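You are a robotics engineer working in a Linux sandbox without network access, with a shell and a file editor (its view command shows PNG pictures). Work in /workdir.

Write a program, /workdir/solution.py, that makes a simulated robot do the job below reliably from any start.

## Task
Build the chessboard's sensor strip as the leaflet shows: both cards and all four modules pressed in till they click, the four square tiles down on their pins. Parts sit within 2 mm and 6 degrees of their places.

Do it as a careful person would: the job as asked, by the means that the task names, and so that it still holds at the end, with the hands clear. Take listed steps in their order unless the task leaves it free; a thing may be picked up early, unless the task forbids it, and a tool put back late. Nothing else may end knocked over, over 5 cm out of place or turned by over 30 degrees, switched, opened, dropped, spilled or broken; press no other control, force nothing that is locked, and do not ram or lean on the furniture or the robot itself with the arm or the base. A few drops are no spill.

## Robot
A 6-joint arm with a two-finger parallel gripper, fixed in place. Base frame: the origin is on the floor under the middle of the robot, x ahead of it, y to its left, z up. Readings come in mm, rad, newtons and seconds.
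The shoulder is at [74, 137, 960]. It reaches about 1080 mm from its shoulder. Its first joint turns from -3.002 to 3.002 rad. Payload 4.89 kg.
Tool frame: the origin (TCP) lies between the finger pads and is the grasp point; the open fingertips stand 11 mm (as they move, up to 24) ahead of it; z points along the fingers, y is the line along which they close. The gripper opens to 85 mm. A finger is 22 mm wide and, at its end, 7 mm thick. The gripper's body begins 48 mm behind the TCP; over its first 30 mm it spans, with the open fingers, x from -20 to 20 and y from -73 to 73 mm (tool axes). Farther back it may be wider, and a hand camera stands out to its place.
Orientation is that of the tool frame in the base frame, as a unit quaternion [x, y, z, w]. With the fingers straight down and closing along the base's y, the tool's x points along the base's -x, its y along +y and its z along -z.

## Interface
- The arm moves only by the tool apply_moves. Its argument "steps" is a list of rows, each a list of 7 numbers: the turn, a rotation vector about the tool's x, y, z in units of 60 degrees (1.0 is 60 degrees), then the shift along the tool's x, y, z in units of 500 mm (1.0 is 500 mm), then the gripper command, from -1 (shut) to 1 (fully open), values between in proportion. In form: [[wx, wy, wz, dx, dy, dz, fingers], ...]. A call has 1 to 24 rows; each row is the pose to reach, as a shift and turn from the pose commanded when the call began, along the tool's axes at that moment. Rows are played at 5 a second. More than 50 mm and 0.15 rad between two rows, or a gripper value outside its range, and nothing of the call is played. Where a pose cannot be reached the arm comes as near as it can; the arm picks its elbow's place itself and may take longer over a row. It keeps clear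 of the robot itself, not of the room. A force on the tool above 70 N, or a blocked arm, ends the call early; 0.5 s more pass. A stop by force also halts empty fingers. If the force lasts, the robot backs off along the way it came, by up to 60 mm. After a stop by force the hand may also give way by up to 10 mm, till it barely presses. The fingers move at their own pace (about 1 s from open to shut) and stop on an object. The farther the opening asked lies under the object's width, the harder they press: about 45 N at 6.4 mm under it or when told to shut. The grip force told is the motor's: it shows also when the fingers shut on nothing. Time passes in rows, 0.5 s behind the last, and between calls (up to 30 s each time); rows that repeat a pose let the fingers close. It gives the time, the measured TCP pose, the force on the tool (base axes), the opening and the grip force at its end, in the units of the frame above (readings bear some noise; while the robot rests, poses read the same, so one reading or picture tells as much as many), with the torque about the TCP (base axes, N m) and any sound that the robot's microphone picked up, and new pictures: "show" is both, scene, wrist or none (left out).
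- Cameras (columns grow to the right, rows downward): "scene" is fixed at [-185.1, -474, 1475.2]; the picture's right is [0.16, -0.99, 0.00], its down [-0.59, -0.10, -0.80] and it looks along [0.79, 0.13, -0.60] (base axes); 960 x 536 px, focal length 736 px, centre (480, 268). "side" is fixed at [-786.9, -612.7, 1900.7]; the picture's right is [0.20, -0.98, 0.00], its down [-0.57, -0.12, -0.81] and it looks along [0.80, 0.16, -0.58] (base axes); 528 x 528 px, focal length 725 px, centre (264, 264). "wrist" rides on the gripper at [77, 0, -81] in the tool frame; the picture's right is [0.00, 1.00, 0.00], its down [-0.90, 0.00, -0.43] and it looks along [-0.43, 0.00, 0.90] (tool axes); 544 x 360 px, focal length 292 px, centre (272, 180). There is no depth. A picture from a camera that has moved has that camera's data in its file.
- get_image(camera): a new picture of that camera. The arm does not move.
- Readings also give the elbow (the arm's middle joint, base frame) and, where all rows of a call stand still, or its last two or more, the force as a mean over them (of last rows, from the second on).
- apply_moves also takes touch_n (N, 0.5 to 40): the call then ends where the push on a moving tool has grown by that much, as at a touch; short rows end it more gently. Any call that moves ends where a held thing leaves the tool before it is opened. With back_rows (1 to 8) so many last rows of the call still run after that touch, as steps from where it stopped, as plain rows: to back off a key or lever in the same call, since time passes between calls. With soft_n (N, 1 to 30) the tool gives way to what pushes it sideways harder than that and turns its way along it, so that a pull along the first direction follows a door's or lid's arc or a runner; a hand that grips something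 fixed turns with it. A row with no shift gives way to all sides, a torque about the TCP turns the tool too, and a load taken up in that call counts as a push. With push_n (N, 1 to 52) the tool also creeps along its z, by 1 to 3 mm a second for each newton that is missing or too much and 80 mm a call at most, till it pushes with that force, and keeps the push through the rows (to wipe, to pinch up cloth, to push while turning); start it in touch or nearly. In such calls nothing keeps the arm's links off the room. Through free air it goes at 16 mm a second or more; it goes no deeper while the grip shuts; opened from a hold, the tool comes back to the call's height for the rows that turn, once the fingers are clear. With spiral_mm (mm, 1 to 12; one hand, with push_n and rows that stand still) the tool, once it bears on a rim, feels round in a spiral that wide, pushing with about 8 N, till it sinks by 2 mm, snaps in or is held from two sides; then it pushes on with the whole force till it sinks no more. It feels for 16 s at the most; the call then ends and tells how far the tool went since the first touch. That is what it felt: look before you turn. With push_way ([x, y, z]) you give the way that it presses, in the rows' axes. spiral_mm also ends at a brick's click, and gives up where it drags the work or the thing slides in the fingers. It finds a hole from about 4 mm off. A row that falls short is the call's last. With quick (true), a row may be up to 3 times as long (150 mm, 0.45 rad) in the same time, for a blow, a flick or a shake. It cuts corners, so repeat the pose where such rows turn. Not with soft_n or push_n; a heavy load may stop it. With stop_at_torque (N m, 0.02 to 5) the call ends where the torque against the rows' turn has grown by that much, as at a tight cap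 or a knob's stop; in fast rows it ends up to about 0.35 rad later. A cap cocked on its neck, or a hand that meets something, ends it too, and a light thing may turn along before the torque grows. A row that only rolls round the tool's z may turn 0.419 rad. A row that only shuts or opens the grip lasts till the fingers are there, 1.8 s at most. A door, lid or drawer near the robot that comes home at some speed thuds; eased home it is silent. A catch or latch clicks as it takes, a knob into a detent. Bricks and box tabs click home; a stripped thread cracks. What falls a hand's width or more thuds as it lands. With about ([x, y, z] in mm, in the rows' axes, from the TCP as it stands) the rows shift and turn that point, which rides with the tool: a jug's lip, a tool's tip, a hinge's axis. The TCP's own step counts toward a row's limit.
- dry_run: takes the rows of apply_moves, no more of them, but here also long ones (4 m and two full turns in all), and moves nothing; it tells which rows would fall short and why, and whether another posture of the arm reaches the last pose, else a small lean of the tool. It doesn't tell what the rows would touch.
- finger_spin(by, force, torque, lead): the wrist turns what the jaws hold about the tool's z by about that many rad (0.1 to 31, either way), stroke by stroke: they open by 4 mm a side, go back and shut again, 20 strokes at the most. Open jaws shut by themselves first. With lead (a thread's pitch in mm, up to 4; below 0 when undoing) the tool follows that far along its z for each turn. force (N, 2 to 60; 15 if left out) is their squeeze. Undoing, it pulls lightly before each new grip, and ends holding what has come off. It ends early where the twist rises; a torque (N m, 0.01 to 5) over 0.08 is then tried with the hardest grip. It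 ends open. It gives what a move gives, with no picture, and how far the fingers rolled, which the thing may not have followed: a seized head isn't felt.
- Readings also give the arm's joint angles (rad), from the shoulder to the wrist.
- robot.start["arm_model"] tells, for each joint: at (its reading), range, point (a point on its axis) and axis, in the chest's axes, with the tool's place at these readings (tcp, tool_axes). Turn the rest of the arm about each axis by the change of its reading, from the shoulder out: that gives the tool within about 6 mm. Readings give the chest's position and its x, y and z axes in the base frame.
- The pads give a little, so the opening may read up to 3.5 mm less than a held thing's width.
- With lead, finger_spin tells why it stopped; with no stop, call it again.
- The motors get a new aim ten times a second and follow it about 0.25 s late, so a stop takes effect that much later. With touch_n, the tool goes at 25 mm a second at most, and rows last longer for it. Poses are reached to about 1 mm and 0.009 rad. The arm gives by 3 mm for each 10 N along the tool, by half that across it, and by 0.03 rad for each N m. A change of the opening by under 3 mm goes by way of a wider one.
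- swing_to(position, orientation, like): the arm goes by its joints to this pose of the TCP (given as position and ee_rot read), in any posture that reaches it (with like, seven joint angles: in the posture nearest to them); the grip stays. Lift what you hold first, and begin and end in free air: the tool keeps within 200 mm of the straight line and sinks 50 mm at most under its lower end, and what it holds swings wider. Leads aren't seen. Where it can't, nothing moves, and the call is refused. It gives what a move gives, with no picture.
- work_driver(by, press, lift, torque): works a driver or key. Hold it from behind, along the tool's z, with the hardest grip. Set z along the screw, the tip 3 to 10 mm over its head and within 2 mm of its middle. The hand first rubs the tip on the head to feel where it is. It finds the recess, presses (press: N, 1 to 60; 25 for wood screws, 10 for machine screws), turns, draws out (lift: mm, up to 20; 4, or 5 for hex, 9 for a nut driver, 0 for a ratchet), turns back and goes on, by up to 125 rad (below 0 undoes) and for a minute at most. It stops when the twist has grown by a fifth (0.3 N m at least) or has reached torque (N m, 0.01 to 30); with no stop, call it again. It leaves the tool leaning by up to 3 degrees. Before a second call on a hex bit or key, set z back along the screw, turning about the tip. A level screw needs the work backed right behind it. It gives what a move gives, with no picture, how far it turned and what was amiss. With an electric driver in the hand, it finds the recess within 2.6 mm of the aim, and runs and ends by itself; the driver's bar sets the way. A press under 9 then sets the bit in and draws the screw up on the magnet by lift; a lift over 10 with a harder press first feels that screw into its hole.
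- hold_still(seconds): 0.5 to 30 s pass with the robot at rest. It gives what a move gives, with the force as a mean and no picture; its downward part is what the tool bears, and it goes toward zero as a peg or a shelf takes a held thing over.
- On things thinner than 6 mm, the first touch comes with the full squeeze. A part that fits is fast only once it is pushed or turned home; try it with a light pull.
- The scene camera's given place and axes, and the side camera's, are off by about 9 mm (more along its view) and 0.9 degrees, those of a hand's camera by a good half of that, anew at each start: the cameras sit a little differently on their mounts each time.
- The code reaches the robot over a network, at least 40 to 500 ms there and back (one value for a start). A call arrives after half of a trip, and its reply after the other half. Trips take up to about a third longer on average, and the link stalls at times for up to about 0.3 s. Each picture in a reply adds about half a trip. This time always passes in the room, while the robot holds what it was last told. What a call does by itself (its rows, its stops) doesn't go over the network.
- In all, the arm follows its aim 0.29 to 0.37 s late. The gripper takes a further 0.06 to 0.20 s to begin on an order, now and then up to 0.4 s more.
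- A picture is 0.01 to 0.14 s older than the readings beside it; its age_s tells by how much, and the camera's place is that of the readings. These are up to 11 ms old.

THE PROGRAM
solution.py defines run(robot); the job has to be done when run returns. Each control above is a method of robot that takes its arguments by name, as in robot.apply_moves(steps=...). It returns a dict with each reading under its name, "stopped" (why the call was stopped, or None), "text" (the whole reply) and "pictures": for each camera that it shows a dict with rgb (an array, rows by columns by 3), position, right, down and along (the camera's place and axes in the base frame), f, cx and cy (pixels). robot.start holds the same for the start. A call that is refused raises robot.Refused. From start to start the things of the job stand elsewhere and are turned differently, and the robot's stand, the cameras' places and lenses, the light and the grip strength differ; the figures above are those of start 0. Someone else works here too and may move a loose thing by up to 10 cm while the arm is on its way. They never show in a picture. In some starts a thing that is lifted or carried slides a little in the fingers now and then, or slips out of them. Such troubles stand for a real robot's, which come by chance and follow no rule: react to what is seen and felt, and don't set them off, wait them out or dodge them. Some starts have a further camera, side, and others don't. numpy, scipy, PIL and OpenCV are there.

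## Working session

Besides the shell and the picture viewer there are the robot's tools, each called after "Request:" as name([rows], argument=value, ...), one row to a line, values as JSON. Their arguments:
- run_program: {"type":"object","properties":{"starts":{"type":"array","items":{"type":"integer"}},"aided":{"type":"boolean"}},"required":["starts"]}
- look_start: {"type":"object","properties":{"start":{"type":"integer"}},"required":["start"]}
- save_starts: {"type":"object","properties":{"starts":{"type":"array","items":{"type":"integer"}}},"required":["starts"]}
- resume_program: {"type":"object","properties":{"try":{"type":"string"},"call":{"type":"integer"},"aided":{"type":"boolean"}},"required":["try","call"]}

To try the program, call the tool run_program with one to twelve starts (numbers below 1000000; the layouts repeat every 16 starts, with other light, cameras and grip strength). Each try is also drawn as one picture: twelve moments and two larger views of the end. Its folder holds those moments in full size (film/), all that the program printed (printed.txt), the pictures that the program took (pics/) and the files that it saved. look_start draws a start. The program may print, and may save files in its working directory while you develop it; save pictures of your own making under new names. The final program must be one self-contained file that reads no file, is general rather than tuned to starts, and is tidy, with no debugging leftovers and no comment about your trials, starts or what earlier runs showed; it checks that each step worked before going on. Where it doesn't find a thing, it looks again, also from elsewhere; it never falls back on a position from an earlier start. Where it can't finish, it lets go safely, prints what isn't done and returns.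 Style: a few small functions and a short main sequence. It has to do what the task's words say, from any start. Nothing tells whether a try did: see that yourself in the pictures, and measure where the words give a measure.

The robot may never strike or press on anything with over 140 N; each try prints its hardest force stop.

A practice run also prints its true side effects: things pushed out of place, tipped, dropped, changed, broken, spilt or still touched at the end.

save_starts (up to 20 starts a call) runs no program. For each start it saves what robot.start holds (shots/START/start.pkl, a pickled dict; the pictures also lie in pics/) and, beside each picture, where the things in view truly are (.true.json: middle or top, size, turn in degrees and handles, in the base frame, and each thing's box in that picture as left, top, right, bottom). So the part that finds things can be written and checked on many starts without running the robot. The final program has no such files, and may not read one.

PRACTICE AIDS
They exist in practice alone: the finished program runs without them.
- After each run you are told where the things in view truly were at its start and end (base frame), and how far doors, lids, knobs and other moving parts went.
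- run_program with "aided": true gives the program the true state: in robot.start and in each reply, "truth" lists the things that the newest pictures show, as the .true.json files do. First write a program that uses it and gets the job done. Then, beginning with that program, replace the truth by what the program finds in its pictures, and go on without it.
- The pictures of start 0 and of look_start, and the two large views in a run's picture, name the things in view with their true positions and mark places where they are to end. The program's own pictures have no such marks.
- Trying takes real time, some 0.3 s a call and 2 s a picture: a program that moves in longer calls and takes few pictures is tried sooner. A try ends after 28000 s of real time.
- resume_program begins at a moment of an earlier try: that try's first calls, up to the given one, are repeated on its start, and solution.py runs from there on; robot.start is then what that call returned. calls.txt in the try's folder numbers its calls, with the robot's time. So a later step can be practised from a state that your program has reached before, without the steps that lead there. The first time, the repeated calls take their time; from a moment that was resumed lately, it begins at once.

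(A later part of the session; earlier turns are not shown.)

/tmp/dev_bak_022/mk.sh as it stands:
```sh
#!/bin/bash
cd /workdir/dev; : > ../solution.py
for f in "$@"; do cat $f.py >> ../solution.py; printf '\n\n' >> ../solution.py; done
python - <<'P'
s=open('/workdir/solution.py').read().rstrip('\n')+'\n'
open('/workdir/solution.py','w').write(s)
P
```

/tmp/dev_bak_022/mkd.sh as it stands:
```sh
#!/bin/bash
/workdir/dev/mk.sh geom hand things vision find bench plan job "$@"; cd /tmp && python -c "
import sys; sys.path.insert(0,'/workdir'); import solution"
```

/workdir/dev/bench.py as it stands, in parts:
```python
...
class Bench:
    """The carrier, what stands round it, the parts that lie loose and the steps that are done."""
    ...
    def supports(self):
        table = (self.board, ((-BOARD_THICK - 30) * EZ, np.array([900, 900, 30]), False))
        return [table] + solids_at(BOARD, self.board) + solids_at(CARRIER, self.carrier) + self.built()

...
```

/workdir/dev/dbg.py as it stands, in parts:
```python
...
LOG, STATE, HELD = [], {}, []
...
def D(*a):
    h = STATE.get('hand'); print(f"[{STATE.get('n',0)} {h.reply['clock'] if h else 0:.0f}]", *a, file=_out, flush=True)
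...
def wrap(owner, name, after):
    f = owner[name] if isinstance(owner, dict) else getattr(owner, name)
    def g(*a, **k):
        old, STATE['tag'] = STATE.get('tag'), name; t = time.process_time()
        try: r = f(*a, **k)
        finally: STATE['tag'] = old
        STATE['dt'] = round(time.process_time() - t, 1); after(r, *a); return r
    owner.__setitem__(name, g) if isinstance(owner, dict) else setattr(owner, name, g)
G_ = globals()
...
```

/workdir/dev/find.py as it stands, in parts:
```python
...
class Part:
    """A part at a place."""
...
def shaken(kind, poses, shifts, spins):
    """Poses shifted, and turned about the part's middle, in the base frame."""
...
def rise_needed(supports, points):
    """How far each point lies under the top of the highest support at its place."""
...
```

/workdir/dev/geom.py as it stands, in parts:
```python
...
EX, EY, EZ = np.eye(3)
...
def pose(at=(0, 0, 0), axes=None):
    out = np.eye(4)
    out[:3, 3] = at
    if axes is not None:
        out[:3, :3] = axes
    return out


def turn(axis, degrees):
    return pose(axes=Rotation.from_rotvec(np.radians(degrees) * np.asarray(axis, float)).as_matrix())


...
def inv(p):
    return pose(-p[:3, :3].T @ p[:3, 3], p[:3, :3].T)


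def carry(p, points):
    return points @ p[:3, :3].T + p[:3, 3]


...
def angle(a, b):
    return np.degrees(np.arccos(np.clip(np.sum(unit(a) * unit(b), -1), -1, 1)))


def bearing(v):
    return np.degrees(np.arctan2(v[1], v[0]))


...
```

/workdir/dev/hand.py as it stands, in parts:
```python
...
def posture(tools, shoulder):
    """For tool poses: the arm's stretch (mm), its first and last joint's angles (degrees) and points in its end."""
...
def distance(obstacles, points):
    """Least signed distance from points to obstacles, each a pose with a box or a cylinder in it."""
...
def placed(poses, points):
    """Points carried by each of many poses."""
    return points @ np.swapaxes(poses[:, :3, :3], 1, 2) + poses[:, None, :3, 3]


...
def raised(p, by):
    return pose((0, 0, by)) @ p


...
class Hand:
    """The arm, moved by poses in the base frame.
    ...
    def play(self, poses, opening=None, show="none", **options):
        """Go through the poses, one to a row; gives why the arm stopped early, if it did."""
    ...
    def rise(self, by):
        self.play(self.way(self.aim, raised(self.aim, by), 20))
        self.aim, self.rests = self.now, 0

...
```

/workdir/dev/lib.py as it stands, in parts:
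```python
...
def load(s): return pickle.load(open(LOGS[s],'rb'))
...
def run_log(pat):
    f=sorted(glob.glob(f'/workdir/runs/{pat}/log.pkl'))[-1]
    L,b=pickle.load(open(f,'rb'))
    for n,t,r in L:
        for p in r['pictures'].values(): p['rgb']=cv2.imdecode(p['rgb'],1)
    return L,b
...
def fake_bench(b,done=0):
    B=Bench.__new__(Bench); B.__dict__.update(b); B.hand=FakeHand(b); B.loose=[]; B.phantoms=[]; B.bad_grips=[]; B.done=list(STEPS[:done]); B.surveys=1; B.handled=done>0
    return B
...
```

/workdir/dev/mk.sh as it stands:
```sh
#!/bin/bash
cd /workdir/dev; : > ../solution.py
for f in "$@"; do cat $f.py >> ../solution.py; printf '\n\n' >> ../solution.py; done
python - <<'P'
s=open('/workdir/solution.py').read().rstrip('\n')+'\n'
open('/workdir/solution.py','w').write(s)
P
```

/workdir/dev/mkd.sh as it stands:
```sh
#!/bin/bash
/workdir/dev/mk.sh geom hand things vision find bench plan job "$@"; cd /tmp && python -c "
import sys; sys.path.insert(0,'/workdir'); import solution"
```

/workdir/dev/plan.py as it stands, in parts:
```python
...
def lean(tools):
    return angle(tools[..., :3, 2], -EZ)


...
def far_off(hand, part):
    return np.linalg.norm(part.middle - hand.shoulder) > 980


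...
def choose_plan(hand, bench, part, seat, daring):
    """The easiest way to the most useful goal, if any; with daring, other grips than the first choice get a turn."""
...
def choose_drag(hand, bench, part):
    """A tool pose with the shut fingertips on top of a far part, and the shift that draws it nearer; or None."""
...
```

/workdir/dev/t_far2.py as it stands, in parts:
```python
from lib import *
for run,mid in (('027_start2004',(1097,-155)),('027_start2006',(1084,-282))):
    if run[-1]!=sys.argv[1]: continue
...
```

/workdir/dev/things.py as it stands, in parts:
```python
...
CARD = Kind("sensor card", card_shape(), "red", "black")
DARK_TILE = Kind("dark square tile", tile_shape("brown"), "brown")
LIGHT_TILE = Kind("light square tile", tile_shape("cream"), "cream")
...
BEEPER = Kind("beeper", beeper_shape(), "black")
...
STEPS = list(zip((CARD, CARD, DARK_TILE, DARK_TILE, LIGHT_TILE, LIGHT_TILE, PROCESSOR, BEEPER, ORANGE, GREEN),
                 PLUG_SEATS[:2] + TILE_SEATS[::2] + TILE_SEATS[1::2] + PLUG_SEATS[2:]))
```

```bash
cd /workdir && for s in 4004 4006; do ls runs/029_start$s; cat runs/029_start$s/printed.txt | head -30; sed -n '95,135p' runs/029_start$s/calls.txt | cut -c1-160; done
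```

```text
calls.txt
film
film.png
pics
printed.txt
solution.py
dark square tile: it has been moved
dark square tile: the fingers find no room round it
dark square tile: the fingers find no room round it
dark square tile: the fingers find no room round it
dark square tile: the fingers find no room round it
dark square tile: the fingers find no room round it
dark square tile: the fingers find no room round it
dark square tile: the fingers find no room round it
dark square tile: the fingers find no room round it
dark square tile: the fingers find no room round it
dark square tile: the fingers find no room round it
dark square tile: the fingers find no room round it
not done: dark square tile, light square tile, light square tile, processor module, beeper, orange terminal block, green terminal block
95 266.6 s dry_run
96 269.1 s apply_moves
97 270.0 s dry_run
98 272.4 s apply_moves
99 273.2 s dry_run
100 275.7 s apply_moves
101 276.6 s dry_run
102 279.1 s apply_moves
103 279.9 s dry_run
104 282.1 s apply_moves
105 283.1 s dry_run
106 285.7 s apply_moves
107 286.7 s dry_run
108 288.7 s apply_moves
109 292.3 s dry_run
110 295.1 s apply_moves
111 296.0 s dry_run
112 299.6 s apply_moves
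113 306.2 s apply_moves
114 306.7 s dry_run
115 310.8 s apply_moves
116 311.9 s dry_run
117 314.9 s apply_moves
118 315.8 s dry_run
119 318.2 s apply_moves
120 319.1 s dry_run
121 321.5 s apply_moves
122 322.4 s dry_run
123 324.8 s apply_moves
124 325.8 s dry_run
125 328.2 s apply_moves
126 329.2 s dry_run
127 331.6 s apply_moves
128 332.6 s dry_run
129 335.2 s apply_moves
130 336.1 s dry_run
131 338.2 s apply_moves
132 340.9 s dry_run
133 344.1 s apply_moves
134 344.9 s dry_run
135 348.5 s apply_moves
calls.txt
film
film.png
pics
printed.txt
solution.py
dark square tile: the fingers find no room round it
dark square tile: the fingers find no room round it
dark square tile: the fingers find no room round it
dark square tile: the fingers find no room round it
dark square tile: the fingers find no room round it
dark square tile: the fingers find no room round it
dark square tile: the fingers find no room round it
dark square tile: the fingers find no room round it
dark square tile: the fingers find no room round it
dark square tile: the fingers find no room round it
dark square tile: the fingers find no room round it
dark square tile: the fingers find no room round it
not done: dark square tile, light square tile, light square tile, processor module, beeper, orange terminal block, green terminal block
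95 226.5 s apply_moves
96 226.9 s dry_run
97 229.1 s apply_moves
98 229.6 s dry_run
99 231.6 s apply_moves
100 232.1 s dry_run
101 234.3 s apply_moves
102 234.8 s dry_run
103 236.8 s apply_moves
104 237.3 s dry_run
105 239.5 s apply_moves
106 240.0 s dry_run
107 241.8 s apply_moves
108 244.4 s dry_run
109 247.1 s apply_moves
110 247.4 s dry_run
111 250.2 s apply_moves
112 255.9 s apply_moves
113 256.1 s dry_run
114 259.5 s apply_moves
115 260.1 s dry_run
116 262.9 s apply_moves
117 263.3 s dry_run
118 265.3 s apply_moves
119 265.7 s dry_run
120 267.9 s apply_moves
121 268.5 s dry_run
122 270.7 s apply_moves
123 271.2 s dry_run
124 273.4 s apply_moves
125 273.8 s dry_run
126 275.8 s apply_moves
127 276.3 s dry_run
128 278.5 s apply_moves
129 278.9 s dry_run
130 280.9 s apply_moves
131 283.3 s dry_run
132 285.9 s apply_moves
133 286.2 s dry_run
134 289.0 s apply_moves
135 294.9 s apply_moves
```

```bash
cd /workdir/dev && ls ../shots | head -40 | tr '\n' ' '; cat > t_reach.py <<'E'
import json,glob,numpy as np,pickle
for s in range(16):
    fs=glob.glob(f'/workdir/shots/{s}/pics/*scene*.true.json')+glob.glob(f'/workdir/shots/{s}/*scene*.true.json')
    if not fs: print(s,'none'); continue
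    T=json.load(open(fs[0])); T=T if isinstance(T,list) else T.get('things',T)
    out=[]
    for q in T:
        c=q.get('centre') or q.get('top')
        if c and any(w in q['name'] for w in ('tile','card','module','beeper','block')): out.append((round(float(np.hypot(c[0]-60,c[1]))),q['name'][:5],[round(x) for x in c]))
    out.sort(); print(s,out[-2:],out[0])
E
python t_reach.py
```

```text
0 1 10 11 12 13 14 15 2 3 4 5 6 7 8 9 0 [(850, 'dark ', [804, -411, 758]), (858, 'senso', [507, -732, 753])] (524, 'proce', [512, -265, 763])
1 [(842, 'dark ', [894, -117, 759]), (855, 'light', [881, -238, 752])] (443, 'dark ', [420, -259, 759])
2 [(684, 'dark ', [728, -146, 759]), (734, 'light', [793, -32, 759])] (327, 'green', [345, -161, 748])
3 [(886, 'light', [751, -554, 753]), (904, 'senso', [575, -743, 750])] (521, 'green', [463, -330, 750])
4 [(787, 'proce', [467, -674, 763]), (956, 'dark ', [1006, -141, 757])] (485, 'orang', [450, -288, 748])
5 [(876, 'light', [935, -43, 753]), (883, 'dark ', [910, -238, 756])] (420, 'beepe', [377, -276, 749])
6 [(908, 'beepe', [606, -726, 749]), (1001, 'dark ', [1025, -266, 756])] (527, 'green', [462, -341, 750])
7 [(717, 'light', [775, 54, 752]), (824, 'light', [883, -42, 745])] (329, 'green', [303, -222, 750])
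8 [(810, 'proce', [466, -701, 749]), (849, 'light', [898, -136, 745])] (467, 'green', [380, -340, 764])
9 [(676, 'light', [696, -228, 759]), (728, 'dark ', [640, -440, 756])] (445, 'senso', [235, -409, 764])
10 [(917, 'dark ', [879, -412, 757]), (953, 'dark ', [980, -248, 755])] (537, 'beepe', [469, -348, 749])
11 [(716, 'senso', [427, -615, 764]), (758, 'dark ', [726, -362, 755])] (420, 'orang', [276, -360, 764])
12 [(842, 'light', [902, 18, 745]), (913, 'light', [971, -63, 745])] (439, 'beepe', [363, -318, 749])
13 [(792, 'beepe', [430, -700, 763]), (859, 'dark ', [907, -146, 759])] (435, 'senso', [282, -374, 749])
14 [(760, 'dark ', [818, -57, 745]), (789, 'senso', [406, -709, 750])] (445, 'dark ', [388, -301, 759])
15 [(759, 'green', [555, -576, 750]), (904, 'dark ', [954, -134, 754])] (439, 'orang', [439, -221, 764])
```

```bash
cd /workdir/dev && cat > t_chain.py <<'E'
from lib import *
rng=np.random.default_rng(int(sys.argv[1])); T0=time.time(); res=[]
CASES=[('027_start2004',DARK_TILE,3,(1006,-141)),('027_start2006',DARK_TILE,3,(1025,-266)),('027_start2006',DARK_TILE,3,(1025,-266)),('026_start106',DARK_TILE,3,(980,-248)),('026_start108',LIGHT_TILE,5,(971,-63)),('027_start2006',BEEPER,7,(606,-726)),('027_start2003',CARD,1,(575,-743))]
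BS={c[0]:run_log(c[0])[1] for c in CASES}
def rest(B,kind,xy,base):
    base=base.copy(); base[:2,3]+=xy-carry(base,kind.middle)[:2]; base[2,3]=760
    P=base[None]; S=B.supports(); pts=np.vstack([kind.corners,kind.shape.spots[::3]])
    def low(P):
        P=P.copy(); P[:,2,3]+=rise_needed(S,placed(P,pts)).max(1); return P
    P=low(P)
    for k in range(25):
        Q=low(shaken(kind,np.repeat(P,24,0),0,rng.normal(0,0.03,(24,3))*(1,1,0))); h=placed(Q,kind.middle[None])[:,0,2]
        if h.min()<placed(P,kind.middle[None])[0,0,2]-0.02: P=Q[h.argmin()][None]
    return P[0]
while time.time()-T0<float(sys.argv[2]):
    name,kind,k,xy=CASES[rng.integers(len(CASES))]; B=fake_bench(BS[name],k); seat=B.carrier@STEPS[k][1]
    a=np.radians(bearing(np.r_[np.array(xy)-(60,0),0])+rng.uniform(-60,60)); xy=np.array(xy)+rng.uniform(60,100)*np.array([np.cos(a),np.sin(a)])
    att=np.eye(4) if kind.flat else [np.eye(4),turn(EX,34),turn(EX,90),turn(EX,180)][rng.choice(4,p=(.55,.2,.2,.05))]
    part=Part(kind,rest(B,kind,xy,turn(EZ,rng.uniform(0,360))@att)); trail=[]
    if distance(B.hand.tall,part.middle[None])[0]<kind.radius: continue
    for n in range(5):
        B.loose=[part]; trail.append('%d/%d/%d'%(np.hypot(*(part.middle[:2]-(60,0))),(bearing(part.place[:3,0])-bearing(part.middle-(60,0,0)))%90,angle(part.place[:3,2],EZ)))
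        r=choose_plan(B.hand,B,part,seat,n)
        if r: out='final' if r.final else 'rest'; break
        d=choose_drag(B.hand,B,part) if far_off(B.hand,part) else None
        if d is None: out='none'; break
        part=Part(kind,rest(B,kind,(part.middle+d[1])[:2],part.place)); out='many'
    res.append((out,n))
    if n or out=='none': print(name[-4:],kind.name[:6],out,trail,carry(inv(B.board),part.middle).round(),flush=True)
print({o:res.count(o) for o in sorted(set(res))})
E
(python t_chain.py 1 300 > /tmp/c1.txt 2>&1 &); python t_chain.py 2 300 > /tmp/c2.txt 2>&1; sleep 20; cat /tmp/c1.txt /tmp/c2.txt
```

```text
2006 dark s final ['1081/5/0', '1039/10/0', '997/14/0'] [-220.  204.   -9.]
2006 dark s final ['1059/22/0', '1017/26/0', '975/31/0'] [-178.  198.   -9.]
2004 dark s final ['1041/20/0', '957/18/0'] [-436.   72.   -9.]
2006 dark s final ['1085/23/0', '1025/26/0', '983/30/0'] [-202.  196.   -9.]
2004 dark s final ['1020/60/0', '965/64/0'] [-272.  193.   -9.]
2006 dark s final ['1091/60/0', '1021/60/0', '994/65/0'] [-217.  202.   -9.]
2004 dark s final ['1016/19/0', '974/23/0'] [-269.  205.   -9.]
2006 dark s rest ['1094/25/0', '1049/23/0', '1007/28/0'] [-254.  198.   -9.]
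2006 dark s rest ['1061/49/0', '1005/53/0'] [-260.  194.   -9.]
2003 sensor rest ['958/14/38', '891/11/38'] [290. 169.  -4.]
2006 dark s rest ['1075/63/0', '1008/66/0'] [-275.  189.   -9.]
2006 dark s final ['1059/65/0', '992/69/0'] [-239.  189.   -9.]
t106 dark s final ['1027/67/0', '937/67/0'] [-433.   75.   -9.]
2006 dark s final ['1065/85/0', '1040/0/0', '998/4/0'] [-230.  200.   -9.]
2004 dark s final ['1031/75/0', '964/72/0'] [-430.   87.   -9.]
2004 dark s final ['1011/50/0', '983/55/0'] [-284.  207.   -9.]
2006 dark s rest ['1072/21/0', '1030/16/0'] [-442.  111.   -9.]
2006 dark s final ['1072/26/0', '1020/29/0', '993/34/0'] [-194.  210.   -9.]
2006 dark s final ['1067/68/0', '1025/64/0', '940/62/0'] [-419.   14.   -9.]
t108 light  final ['1012/39/0', '922/39/0'] [-423.   85.   -9.]
2006 dark s final ['1072/31/0', '1030/27/0', '953/24/0'] [-426.   24.   -9.]
2004 dark s final ['1045/57/0', '961/55/0'] [-424.   86.   -9.]
2004 dark s final ['1021/22/0', '993/26/0'] [-294.  213.   -9.]
2004 dark s final ['1027/46/0', '950/43/0'] [-422.   74.   -9.]
2004 dark s final ['1043/44/0', '954/43/0'] [-425.   78.   -9.]
{('final', 0): 27, ('final', 1): 12, ('final', 2): 8, ('rest', 0): 28, ('rest', 1): 4, ('rest', 2): 1}
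2006 dark s final ['1057/26/0', '1015/31/0', '988/36/0'] [-183.  209.   -9.]
2004 dark s final ['1052/46/0', '968/44/0'] [-421.   98.   -9.]
2006 dark s rest ['1077/88/0', '1035/2/0'] [-307.  203.   -9.]
2006 dark s final ['1095/47/0', '1020/49/0', '993/54/0'] [-205.  206.   -9.]
2006 dark s final ['1061/53/0', '1019/58/0', '977/62/0'] [-201.  190.   -9.]
2006 dark s final ['1068/56/0', '1026/60/0', '984/65/0'] [-208.  194.   -9.]
2006 dark s rest ['1083/3/0', '1027/7/0'] [-285.  206.   -9.]
2004 dark s final ['1015/56/0', '988/61/0'] [-301.  203.   -9.]
2004 dark s final ['1011/48/0', '923/47/0'] [-414.   45.   -9.]
2006 dark s final ['1084/75/0', '1025/76/0', '984/80/0'] [-211.  193.   -9.]
2006 dark s rest ['1094/38/0', '1018/41/0', '990/46/0'] [-191.  209.   -9.]
2006 dark s final ['1061/3/0', '1008/6/0'] [-263.  195.   -9.]
t106 dark s rest ['1031/49/0', '989/45/0'] [-443.  130.   -9.]
2006 dark s rest ['1066/69/0', '1024/73/0'] [-279.  205.   -9.]
2006 dark s rest ['1081/60/0', '1012/62/0'] [-284.  189.   -9.]
t106 dark s final ['1039/24/0', '955/22/0'] [-427.  100.   -9.]
2006 dark s final ['1079/8/0', '1019/10/0', '991/15/0'] [-193.  209.   -9.]
2004 dark s final ['1041/63/0', '985/67/0'] [-311.  195.   -9.]
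2006 dark s final ['1092/19/0', '1036/23/0', '994/28/0'] [-208.  206.   -9.]
2006 dark s rest ['1062/86/0', '1020/0/0'] [-278.  202.   -9.]
t106 dark s final ['1040/37/0', '963/34/0'] [-430.  107.   -9.]
t106 dark s final ['1049/8/0', '972/5/0'] [-433.  117.   -9.]
2004 dark s final ['1018/38/0', '941/36/0'] [-419.   65.   -9.]
2006 dark s final ['1094/52/0', '1019/53/0', '977/58/0'] [-199.  191.   -9.]
2006 dark s final ['1058/59/0', '991/63/0'] [-237.  189.   -9.]
{('final', 0): 35, ('final', 1): 10, ('final', 2): 8, ('rest', 0): 18, ('rest', 1): 6, ('rest', 2): 1}
```

```bash
cd /workdir/dev && cat > res.py <<'E'
# ======== development only: resume with the first three steps done
_hi2 = Hand.__init__
def hi2(h, r):
    r.start.setdefault("arm_model", {"point": [np.array([60., 0, 0])]})
    _hi2(h, r); h.ceiling = 900; h.asked = h.opening; h.latched = 2; h.rise(60)
Hand.__init__ = hi2
def first_guesses(hand):
    yield pose((ROUGH[0], ROUGH[1], 754)) @ turn(EZ, -135)
_bi = Bench.__init__
def bi(b, h):
    global ROUGH
    ROUGH = ROUGHS[int(abs(h.now[1, 3]) > 1e9)]
    _bi(b, h); b.done = list(STEPS[:3]); b.handled = True
Bench.__init__ = bi
_ds = do_step
def do_step(hand, bench, kind, seat):
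    if any(seat is s for _, s in STEPS[:3]): return True
    return _ds(hand, bench, kind, seat)
E
cat > t_where2.py <<'E'
from lib import *
for n in ('027_start2004','027_start2006'):
    b=run_log(n)[1]; print(n,b['carrier'][:3,3],bearing(b['carrier'][:3,0]), [ (p[:3,3].round(),s) for p,s in b['tall']][:4], len(b['tall']))
E
python t_where2.py; grep -n "wrap(G_, 'take'" dbg.py | head -2; sed -n 105,116p ../runs/029_start4006/calls.txt; ls ../runs/029_start4006/pics | head -60 | tr '\n' ' '
```

```text
027_start2004 [ 686.35 -367.26  754.9 ] -135.070143257352 [(array([ 655., -336.,  755.]), (array([533.5, 168. ,  10. ]), array([ 97.5, 111. ,  24. ]), False)), (array([ 854., -466.,  741.]), (array([  0,  18, 150]), array([225,  20, 150]), False))] 2
027_start2006 [ 721.95 -403.45  754.08] -135.19601549937389 [(array([ 691., -372.,  754.]), (array([530.5, 169.5,  10. ]), array([100.5, 115.5,  24. ]), False)), (array([ 919., -507.,  740.]), (array([  0,  18, 150]), array([225,  20, 150]), False))] 2
45:wrap(G_, 'take', lambda r, h, b, p, v, plan: D('  took', h.opening, deg6(r @ plan.grip)))
105 239.5 s apply_moves
106 240.0 s dry_run
107 241.8 s apply_moves
108 244.4 s dry_run
109 247.1 s apply_moves
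110 247.4 s dry_run
111 250.2 s apply_moves
112 255.9 s apply_moves
113 256.1 s dry_run
114 259.5 s apply_moves
115 260.1 s dry_run
116 262.9 s apply_moves
000_scene.json 000_scene.png 000_side.json 000_side.png 000_wrist.json 000_wrist.png 002_wrist.json 002_wrist.png 004_wrist.json 004_wrist.png 007_wrist.json 007_wrist.png 009_wrist.json 009_wrist.png 012_wrist.json 012_wrist.png 015_wrist.json 015_wrist.png 017_wrist.json 017_wrist.png 020_wrist.json 020_wrist.png 022_wrist.json 022_wrist.png 025_wrist.json 025_wrist.png 027_wrist.json 027_wrist.png 030_wrist.json 030_wrist.png 032_wrist.json 032_wrist.png 035_wrist.json 035_wrist.png 037_wrist.json 037_wrist.png 040_wrist.json 040_wrist.png 044_wrist.json 044_wrist.png 052_wrist.json 052_wrist.png 062_wrist.json 062_wrist.png 065_wrist.json 065_wrist.png 068_wrist.json 068_wrist.png 073_wrist.json 073_wrist.png 080_wrist.json 080_wrist.png 089_wrist.json 089_wrist.png 092_wrist.json 092_wrist.png 094_wrist.json 094_wrist.png 098_wrist.json 098_wrist.png 
```

View /workdir/runs/029_start4006/film.png

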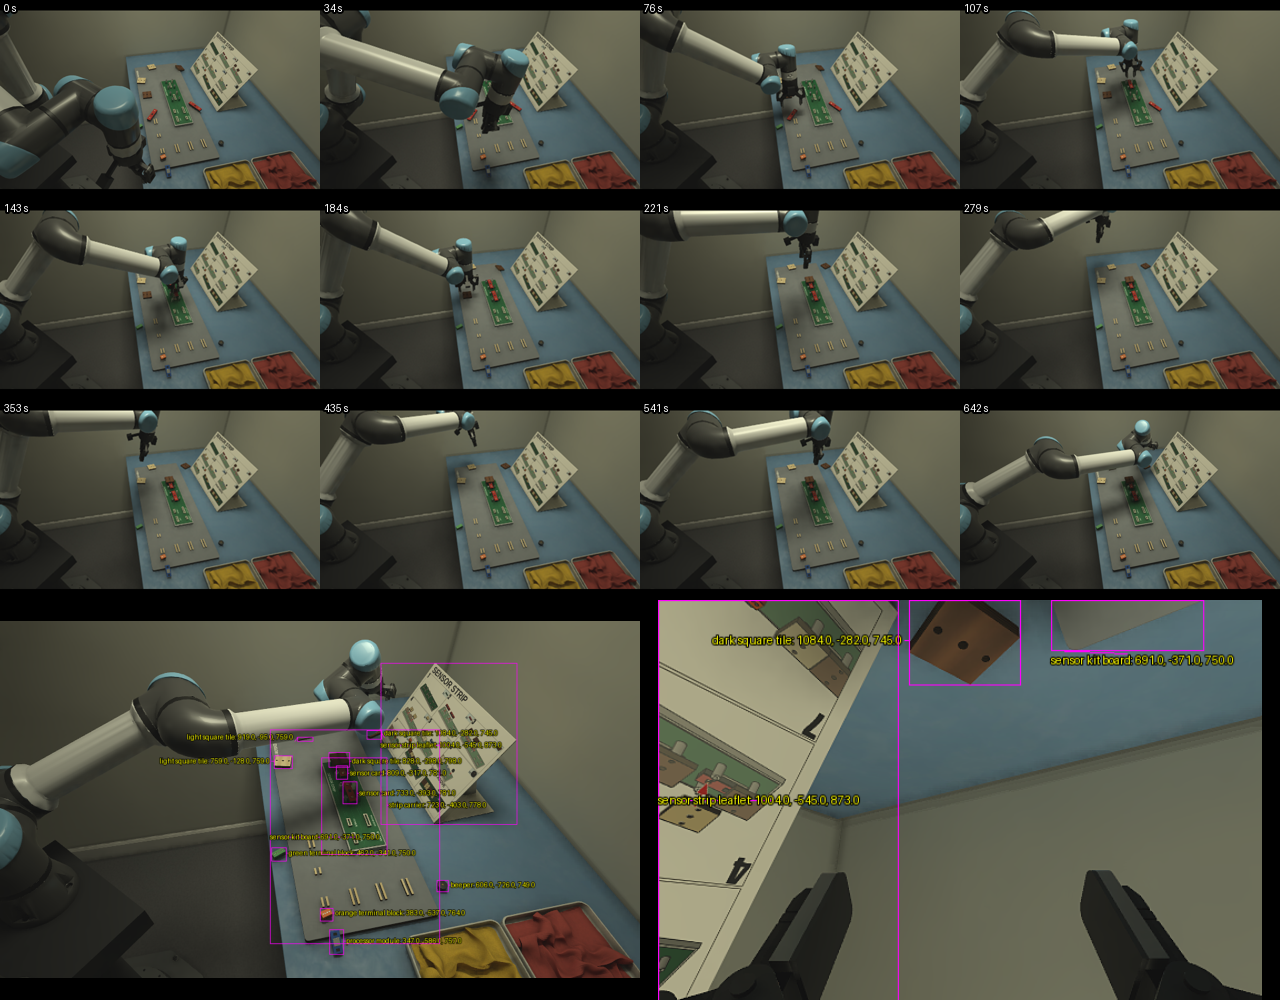

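```bash
cd /workdir/dev && cat > res.py <<'E'
# ======== development only: resume with the first three steps done
_hi2 = Hand.__init__
def hi2(h, r):
    if "arm_model" not in r.start: r.start["arm_model"] = {"point": [np.array([60., 0, 0])]}
    _hi2(h, r); h.ceiling = 900; h.asked = h.opening; h.latched = 2; h.rise(60)
Hand.__init__ = hi2
def first_guesses(hand):
    yield pose((704, -385, 754)) @ turn(EZ, -135)
_bi = Bench.__init__
def bi(b, h):
    _bi(b, h); b.done = list(STEPS[:3]); b.handled = True
Bench.__init__ = bi
_ds = do_step
def do_step(hand, bench, kind, seat):
    if any(seat is s for _, s in STEPS[:3]): return True
    if seat is STEPS[4][1]: return False
    return _ds(hand, bench, kind, seat)
E
cat >> dbg.py <<'E'
wrap(G_, 'choose_drag', lambda r, h, b, p: D('  drag NONE') if r is None else D('  drag', STATE['dt'], 'from', p.middle, 'shift', r[1], 'lean', round(lean(r[0])), 'stretch', round(posture(r[0], h.shoulder)[0])))
E
./mkd.sh dbg res && echo ok
```

```text
ok
```

Request:
resume_program(try="029_start4006", call=111, aided=true)

```text
start 4006: the program ran to its end; ended at 693 s after 202 calls; force stops 0; side effects: none; picture: runs/030_start4006/film.png
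truly, at the start (base frame, mm): dark square tile middle [672.0, -238.0, 759.0], turned -137.0 degrees; light square tile middle [759.0, -128.0, 759.0], turned 30.0 degrees; dark square tile middle [1026.0, -265.0, 756.0], turned 153.0 degrees; light square tile middle [919.0, -95.0, 759.0], turned 53.0 degrees; sensor card middle [557.0, -356.0, 764.0], turned 6.0 degrees; sensor card middle [740.0, -521.0, 764.0], turned -104.0 degrees; processor module middle [347.0, -586.0, 757.0], turned -135.0 degrees; beeper middle [606.0, -726.0, 749.0], turned 168.0 degrees; orange terminal block middle [383.0, -537.0, 764.0], turned -31.0 degrees; green terminal block middle [462.0, -341.0, 750.0], turned -22.0 degrees
truly, at the end (base frame, mm): dark square tile middle [829.0, -298.0, 798.0], turned -135.0 degrees; light square tile middle [759.0, -128.0, 759.0], turned 30.0 degrees; dark square tile middle [1084.0, -282.0, 745.0], turned 168.0 degrees; light square tile middle [919.0, -95.0, 759.0], turned 53.0 degrees; sensor card middle [809.0, -317.0, 781.0], turned 45.0 degrees; sensor card middle [733.0, -393.0, 781.0], turned 45.0 degrees; processor module middle [347.0, -586.0, 757.0], turned -135.0 degrees; beeper middle [606.0, -726.0, 749.0], turned 168.0 degrees; orange terminal block middle [383.0, -537.0, 764.0], turned -31.0 degrees; green terminal block middle [462.0, -341.0, 750.0], turned -22.0 degrees; sensor strip leaflet middle [1004.0, -545.0, 873.0], turned -132.0 degrees; strip carrier middle [723.0, -403.0, 778.0], turned -135.0 degrees; sensor kit board middle [691.0, -371.0, 750.0], turned -135.0 degrees
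dark square tile: it is not where it was seen
dark square tile: it is not where it was seen
dark square tile: it is not where it was seen
dark square tile: it is not where it was seen
dark square tile: it is not where it was seen
dark square tile: it is not where it was seen
not done: dark square tile, light square tile, light square tile, processor module, beeper, orange terminal block, green terminal block
```

```bash
cd /workdir && cut -c1-220 runs/030_start4006/dbg.txt
```

```text
[11 269] cal [-1.8 -3.5 -1.6 -0.2 -0.2  0.4] [ 723.2 -403.1  754.4] [61. 65. 75. 79.]
[27 299] survey 39.9 3 lig:2.4(-356,-34,6) lig:2.3(-219,-124,5) dar:2.1(-340,214,-8) pro:1.6(395,-90,5) gre:1.5(140,-182,0) ora:1.7(335,-99,13) bee:2.1(309,190,0)
[31 334] == examine dark square tile 2.2 [-341.  215.   -9.] tilt 0 ERR [ 0.7 -0.3  0.1 -0.2  0. ] 0
[31 334]   plan NONE 2.6
[32 334]   drag 1.3 from [1084.7 -282.3  745.1] shift [-65.9 -45.4   0. ] lean 47 stretch 795
[34 350]     feel False  [0.6, 0.5, 0.0]
[35 350]   STOP stopped in row 8: the arm was blocked (forearm on something outside); the commanded pose i
[35 353]     press 6  [-0.4, 0.6, -0.6]
[40 364] TROUBLE it is not where it was seen
[43 371]   carrier True [-0.57, -0.58, -0.0]
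[43 371]   refound [-0.21, 0.02, 0.02] [75.7]
[59 393] survey 4.2 3 lig:2.4(-356,-34,6) lig:2.3(-219,-124,5) pro:1.6(395,-90,5) gre:1.5(140,-182,0) ora:1.7(335,-99,13) bee:2.1(309,190,0) dar:2.1(-342,215,-9)
[63 403] == examine dark square tile 2.07 [-341.  215.   -9.] tilt 0 ERR [ 0.6 -0.3  0.2 -0.3  0. ] 0
[63 403]   plan NONE 2.7
[64 403]   drag 1.7 from [1084.6 -282.3  745.2] shift [-65.9 -45.4   0. ] lean 47 stretch 795
[66 417]     feel False  [0.5, 0.3, 0.9]
[67 417]   STOP stopped in row 9: the arm was blocked (forearm on something outside); the commanded pose i
[67 420]     press 6  [-0.1, -1.0, -0.1]
[72 431] TROUBLE it is not where it was seen
[75 438]   carrier True [-0.49, -0.46, -0.01]
[75 438]   refound [0.11, 0.36, 0.0] [74.5]
[91 458] survey 3.0 3 lig:2.4(-356,-34,6) lig:2.3(-219,-124,5) pro:1.6(395,-90,5) gre:1.5(140,-182,0) ora:1.7(335,-99,13) bee:2.1(309,190,0) dar:2.1(-340,213,-7)
[95 466] == examine dark square tile 2.22 [-341.  215.   -9.] tilt 0 ERR [ 0.8 -0.2  0.3 -0.2  0. ] 0
[95 466]   plan NONE 2.5
[96 466]   drag 1.7 from [1084.8 -282.2  745.3] shift [-65.8 -45.4   0. ] lean 47 stretch 795
[98 482]     feel False  [0.9, 0.9, -0.3]
[99 482]   STOP stopped in row 9: the arm was blocked (forearm on something outside); the commanded pose i
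[99 484]     press 6  [-0.7, 0.1, 0.5]
[104 495] TROUBLE it is not where it was seen
[107 501]   carrier True [-0.49, -0.51, -0.0]
[107 501]   refound [-0.23, -0.23, 0.01] [75.2]
[123 522] survey 3.5 3 lig:2.4(-356,-34,6) lig:2.3(-219,-124,5) pro:1.6(395,-90,5) gre:1.5(140,-182,0) ora:1.7(335,-99,13) bee:2.1(309,190,0) dar:2.2(-341,214,-9)
[127 531] == examine dark square tile 2.2 [-341.  215.   -9.] tilt 0 ERR [ 0.6 -0.3  0.3 -0.2  0. ] 0
[127 531]   plan NONE 2.2
[128 531]   drag 1.8 from [1084.6 -282.3  745.3] shift [-65.9 -45.4   0. ] lean 47 stretch 795
[130 546]     feel False  [-0.5, 0.4, 0.0]
[131 546]   STOP stopped in row 9: the arm was blocked (forearm on something outside); the commanded pose i
[131 549]     press 6  [-0.4, 0.1, -0.5]
[136 560] TROUBLE it is not where it was seen
[139 567]   carrier True [-0.56, -0.57, -0.0]
[139 567]   refound [-0.1, -0.06, -0.01] [75.5]
[155 588] survey 3.4 3 lig:2.4(-356,-34,6) lig:2.3(-219,-124,5) pro:1.6(395,-90,5) gre:1.5(140,-182,0) ora:1.7(335,-99,13) bee:2.1(309,190,0) dar:2.2(-340,213,-7)
[159 597] == examine dark square tile 2.23 [-341.  215.   -9.] tilt 0 ERR [ 1.1 -0.2  0.1 -0.2  0. ] 0
[159 597]   plan NONE 2.0
[160 597]   drag 1.3 from [1085.1 -282.2  745.1] shift [-65.8 -45.4   0. ] lean 47 stretch 793
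[162 611]     feel False  [0.1, 0.2, 0.9]
[163 611]   STOP stopped in row 8: the arm was blocked (forearm on something outside); the commanded pose i
[163 614]     press 6  [0.1, 0.2, -0.4]
[168 625] TROUBLE it is not where it was seen
[171 631]   carrier True [-0.65, -0.62, 0.01]
[171 631]   refound [0.07, 0.3, -0.03] [75.6]
[187 652] survey 3.6 3 lig:2.4(-356,-34,6) lig:2.3(-219,-124,5) pro:1.6(395,-90,5) gre:1.5(140,-182,0) ora:1.7(335,-99,13) bee:2.1(309,190,0) dar:2.1(-341,214,-8)
[191 661] == examine dark square tile 2.21 [-341.  215.   -9.] tilt 0 ERR [ 0.9 -0.2  0.2 -0.2  0. ] 0
[191 661]   plan NONE 1.7
[192 661]   drag 1.1 from [1084.9 -282.2  745.2] shift [-65.8 -45.4   0. ] lean 47 stretch 795
[194 675]     feel False  [0.0, -0.5, -0.1]
[195 675]   STOP stopped in row 9: the arm was blocked (forearm on something outside); the commanded pose i
[195 677]     press 6  [-0.5, -0.4, -0.7]
[200 687] TROUBLE it is not where it was seen
[202 693] sag [-0.4 -0.4  1.   0.1  0.  -0. ] [7.8 7.8 7.8 0.9 0.9 0.8] cpu 145
```

View /workdir/runs/030_start4006/film.png

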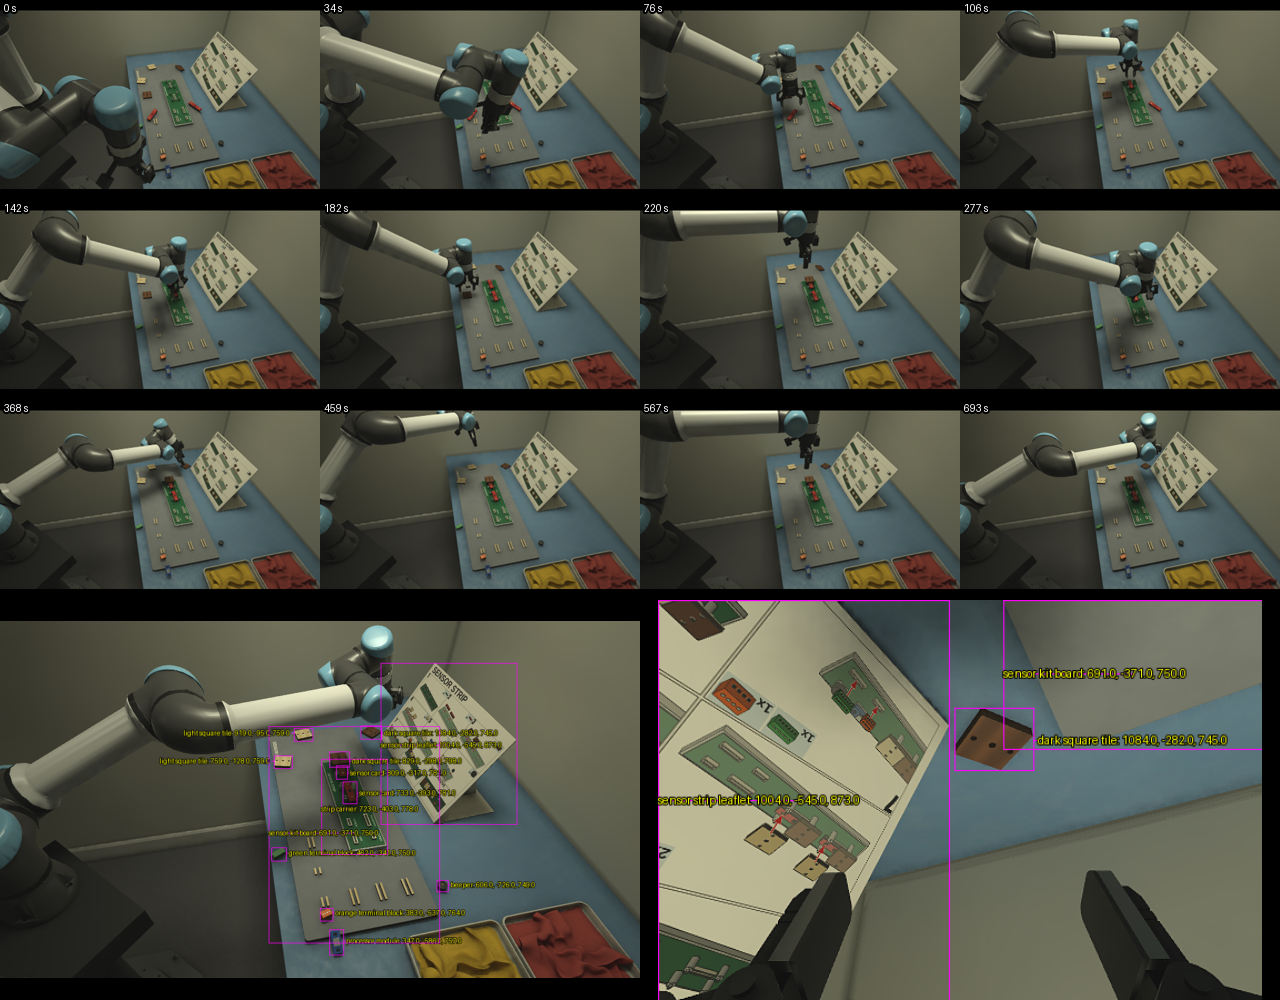

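```bash
cd /workdir && ls runs/030_start4006/film; sed -n '140,152p' runs/030_start4006/calls.txt; sed -n '1,3p' runs/030_start4006/calls.txt; python - <<'E'
import pickle
s=pickle.load(open('/workdir/shots/6/start.pkl','rb'))
import numpy as np
np.set_printoptions(suppress=True,precision=3)
for k,v in s['arm_model'].items(): print(k,np.array(v))
print(s['chest position'], s['elbow'], s['position'])
E
```

```text
00_0s.png
01_34s.png
02_76s.png
03_106s.png
04_142s.png
05_182s.png
06_220s.png
07_277s.png
08_368s.png
09_459s.png
10_567s.png
11_693s.png
140 331.4 s apply_moves
141 331.8 s dry_run
142 334.4 s apply_moves
143 341.6 s dry_run
144 346.8 s apply_moves
145 350.3 s apply_moves
146 353.3 s apply_moves
147 354.3 s apply_moves
148 356.3 s dry_run
149 360.5 s apply_moves
150 360.9 s dry_run
151 363.9 s apply_moves
152 368.0 s apply_moves
1 0.2 s dry_run
2 3.8 s apply_moves
3 4.3 s dry_run
at [-0.627  0.167  0.     1.495  1.662  1.571 -0.626]
range [[-2.967  2.967]
 [-1.658  1.955]
 [ 0.     0.   ]
 [ 0.035  2.862]
 [-1.152  4.765]
 [-2.967  2.967]
 [-3.054  3.054]]
point [[  60.     0.     0. ]
 [ 140.9  111.8    0. ]
 [ 140.9  111.8    0. ]
 [ 121.4  -35.8  419.1]
 [ 437.6 -264.6  383.3]
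 [ 512.  -161.8  383.3]
 [ 593.1 -220.4  283.3]]
axis [[ 0.     0.     1.   ]
 [ 0.586  0.81   0.   ]
 [ 0.     0.     0.   ]
 [ 0.586  0.81   0.   ]
 [-0.586 -0.81   0.   ]
 [-0.81   0.586  0.   ]
 [ 0.     0.    -1.   ]]
slides [False False False False False False False]
tcp [ 593.1 -220.4  141.2]
tool_axes [[-1.  0.  0.]
 [ 0.  1.  0.]
 [ 0.  0. -1.]]
[0.1, -0.1, 960.2] [121.0, -33.8, 1378.3] [593.0, -220.5, 1101.1]
```

```bash
cd /workdir/dev && cat > probe.py <<'E'
def run(robot):
    np.set_printoptions(suppress=True, precision=1, linewidth=200)
    if "arm_model" not in robot.start: robot.start["arm_model"] = {"point": [np.array([60., 0, 0])]}
    h = Hand(robot); h.asked = 0
    st, sw, ro, pts = posture(h.now, h.shoulder); print(st, sw, ro, pts.round().tolist(), h.now[:3,:3].round(2).tolist())
    for k in range(9):
        s = h.play([raised(h.aim, -3)] * 3, show="both" if k in (0, 5) else "none")
        print(h.aim[:3, 3], h.now[:3, 3], 'tip', carry(h.now, 24.2 * EZ), h.reply["contact_force"], h.reply["elbow"], s and s[:70])
        if s or h.reply["contact_force"][2] > 8: break
    print(h.reply["joint angles"]); robot.get_image(camera="scene"); robot.get_image(camera="side"); robot.get_image(camera="wrist")
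E
./mkd.sh probe && echo ok
```

```text
ok
```

Request:
resume_program(try="030_start4006", call=144, aided=true)

```text
start 4006: the program ran to its end; ended at 360 s after 12 calls; force stops 0; side effects: st carrier is still touched; st tile0 is still touched; picture: runs/031_start4006/film.png
truly, at the start (base frame, mm): dark square tile middle [672.0, -238.0, 759.0], turned -137.0 degrees; light square tile middle [759.0, -128.0, 759.0], turned 30.0 degrees; dark square tile middle [1026.0, -265.0, 756.0], turned 153.0 degrees; light square tile middle [919.0, -95.0, 759.0], turned 53.0 degrees; sensor card middle [557.0, -356.0, 764.0], turned 6.0 degrees; sensor card middle [740.0, -521.0, 764.0], turned -104.0 degrees; processor module middle [347.0, -586.0, 757.0], turned -135.0 degrees; beeper middle [606.0, -726.0, 749.0], turned 168.0 degrees; orange terminal block middle [383.0, -537.0, 764.0], turned -31.0 degrees; green terminal block middle [462.0, -341.0, 750.0], turned -22.0 degrees
truly, at the end (base frame, mm): dark square tile middle [829.0, -298.0, 799.0], turned -135.0 degrees; dark square tile middle [1084.0, -282.0, 745.0], turned 168.0 degrees; light square tile middle [919.0, -95.0, 759.0], turned 53.0 degrees; sensor card middle [809.0, -317.0, 781.0], turned 45.0 degrees; sensor card middle [733.0, -393.0, 781.0], turned 45.0 degrees; processor module middle [347.0, -586.0, 757.0], turned -135.0 degrees; beeper middle [606.0, -726.0, 749.0], turned 168.0 degrees; orange terminal block middle [383.0, -537.0, 764.0], turned -31.0 degrees; green terminal block middle [462.0, -341.0, 750.0], turned -22.0 degrees; sensor strip leaflet middle [1004.0, -545.0, 873.0], turned -132.0 degrees; strip carrier middle [723.0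, -403.0, 778.0], turned -135.0 degrees; sensor kit board middle [691.0, -371.0, 750.0], turned -135.0 degrees
794.4069271223979 -24.122999829856738 84.09625197106433 [[836.0, -201.0, 878.0], [769.0, -350.0, 878.0], [781.0, -323.0, 878.0], [709.0, -290.0, 886.0], [636.0, -258.0, 895.0]] [[0.27, 0.66, 0.7], [0.96, -0.18, -0.2], [-0.0, 0.73, -0.68]]
[1069.  -276.   782.5] [1068.8 -276.1  782.6] tip [1085.8 -280.8  766.1] [-0.5, 0.2, 0.2] [449.3, -165.3, 1012.2] None
[1069.  -276.   779.5] [1068.6 -275.9  780.2] tip [1085.6 -280.6  763.7] [0.5, 0.4, -0.8] [447.0, -168.3, 1008.7] None
[1069.  -276.   776.5] [1068.8 -276.1  776.9] tip [1085.8 -280.8  760.4] [-0.2, -0.7, -0.6] [448.1, -166.3, 1007.1] None
[1069.  -276.   773.5] [1068.  -276.2  773.5] tip [1085.  -280.9  757. ] [-0.4, -0.5, 0.2] [446.2, -168.2, 1004.8] None
[1069.  -276.   770.5] [1068.2 -276.2  770.5] tip [1085.2 -280.9  754. ] [0.1, 0.4, 0.3] [450.6, -166.9, 999.0] None
[1069.  -276.   767.5] [1068.4 -276.5  771.2] tip [1085.5 -281.3  754.8] [-1.2, 0.3, 0.4] [447.9, -164.9, 1001.5] None
[1069.  -276.   764.5] [1068.5 -276.4  772. ] tip [1085.7 -281.2  755.6] [0.0, 0.3, -1.2] [447.9, -164.9, 1001.5] None
[1069.  -276.   761.5] [1068.9 -277.   773.1] tip [1086.1 -281.8  756.8] [-0.2, 0.0, -0.2] [447.2, -165.9, 999.7] None
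[1069.3 -277.1  774.2] [1069.3 -277.1  774.2] tip [1086.6 -281.9  758. ] [0.6, -0.2, -0.4] [450.3, -167.3, 996.5] None
[-0.422, 1.478, 0.0, 0.452, 2.759, 1.459, 1.466]
```

```bash
cd /workdir && ls runs/031_start4006/pics | tail -14; python - <<'E'
import cv2,glob
f=sorted(glob.glob('/workdir/runs/031_start4006/pics/*scene.png'))[-1]; a=cv2.imread(f)
g=sorted(glob.glob('/workdir/runs/031_start4006/pics/*side.png'))[-1]; b=cv2.imread(g)
print(f,g,a.shape,b.shape)
a=cv2.resize(a[40:400,200:720],None,fx=2,fy=2,interpolation=cv2.INTER_CUBIC); 
cv2.imwrite('/tmp/p.png',(255*(a/255)**0.7).astype('uint8'))
E
```

```text
178_scene.json
178_scene.png
178_wrist.json
178_wrist.png
183_scene.json
183_scene.png
183_wrist.json
183_wrist.png
187_scene.json
187_scene.png
188_side.json
188_side.png
189_wrist.json
189_wrist.png
/workdir/runs/031_start4006/pics/187_scene.png /workdir/runs/031_start4006/pics/188_side.png (536, 960, 3) (528, 528, 3)
```

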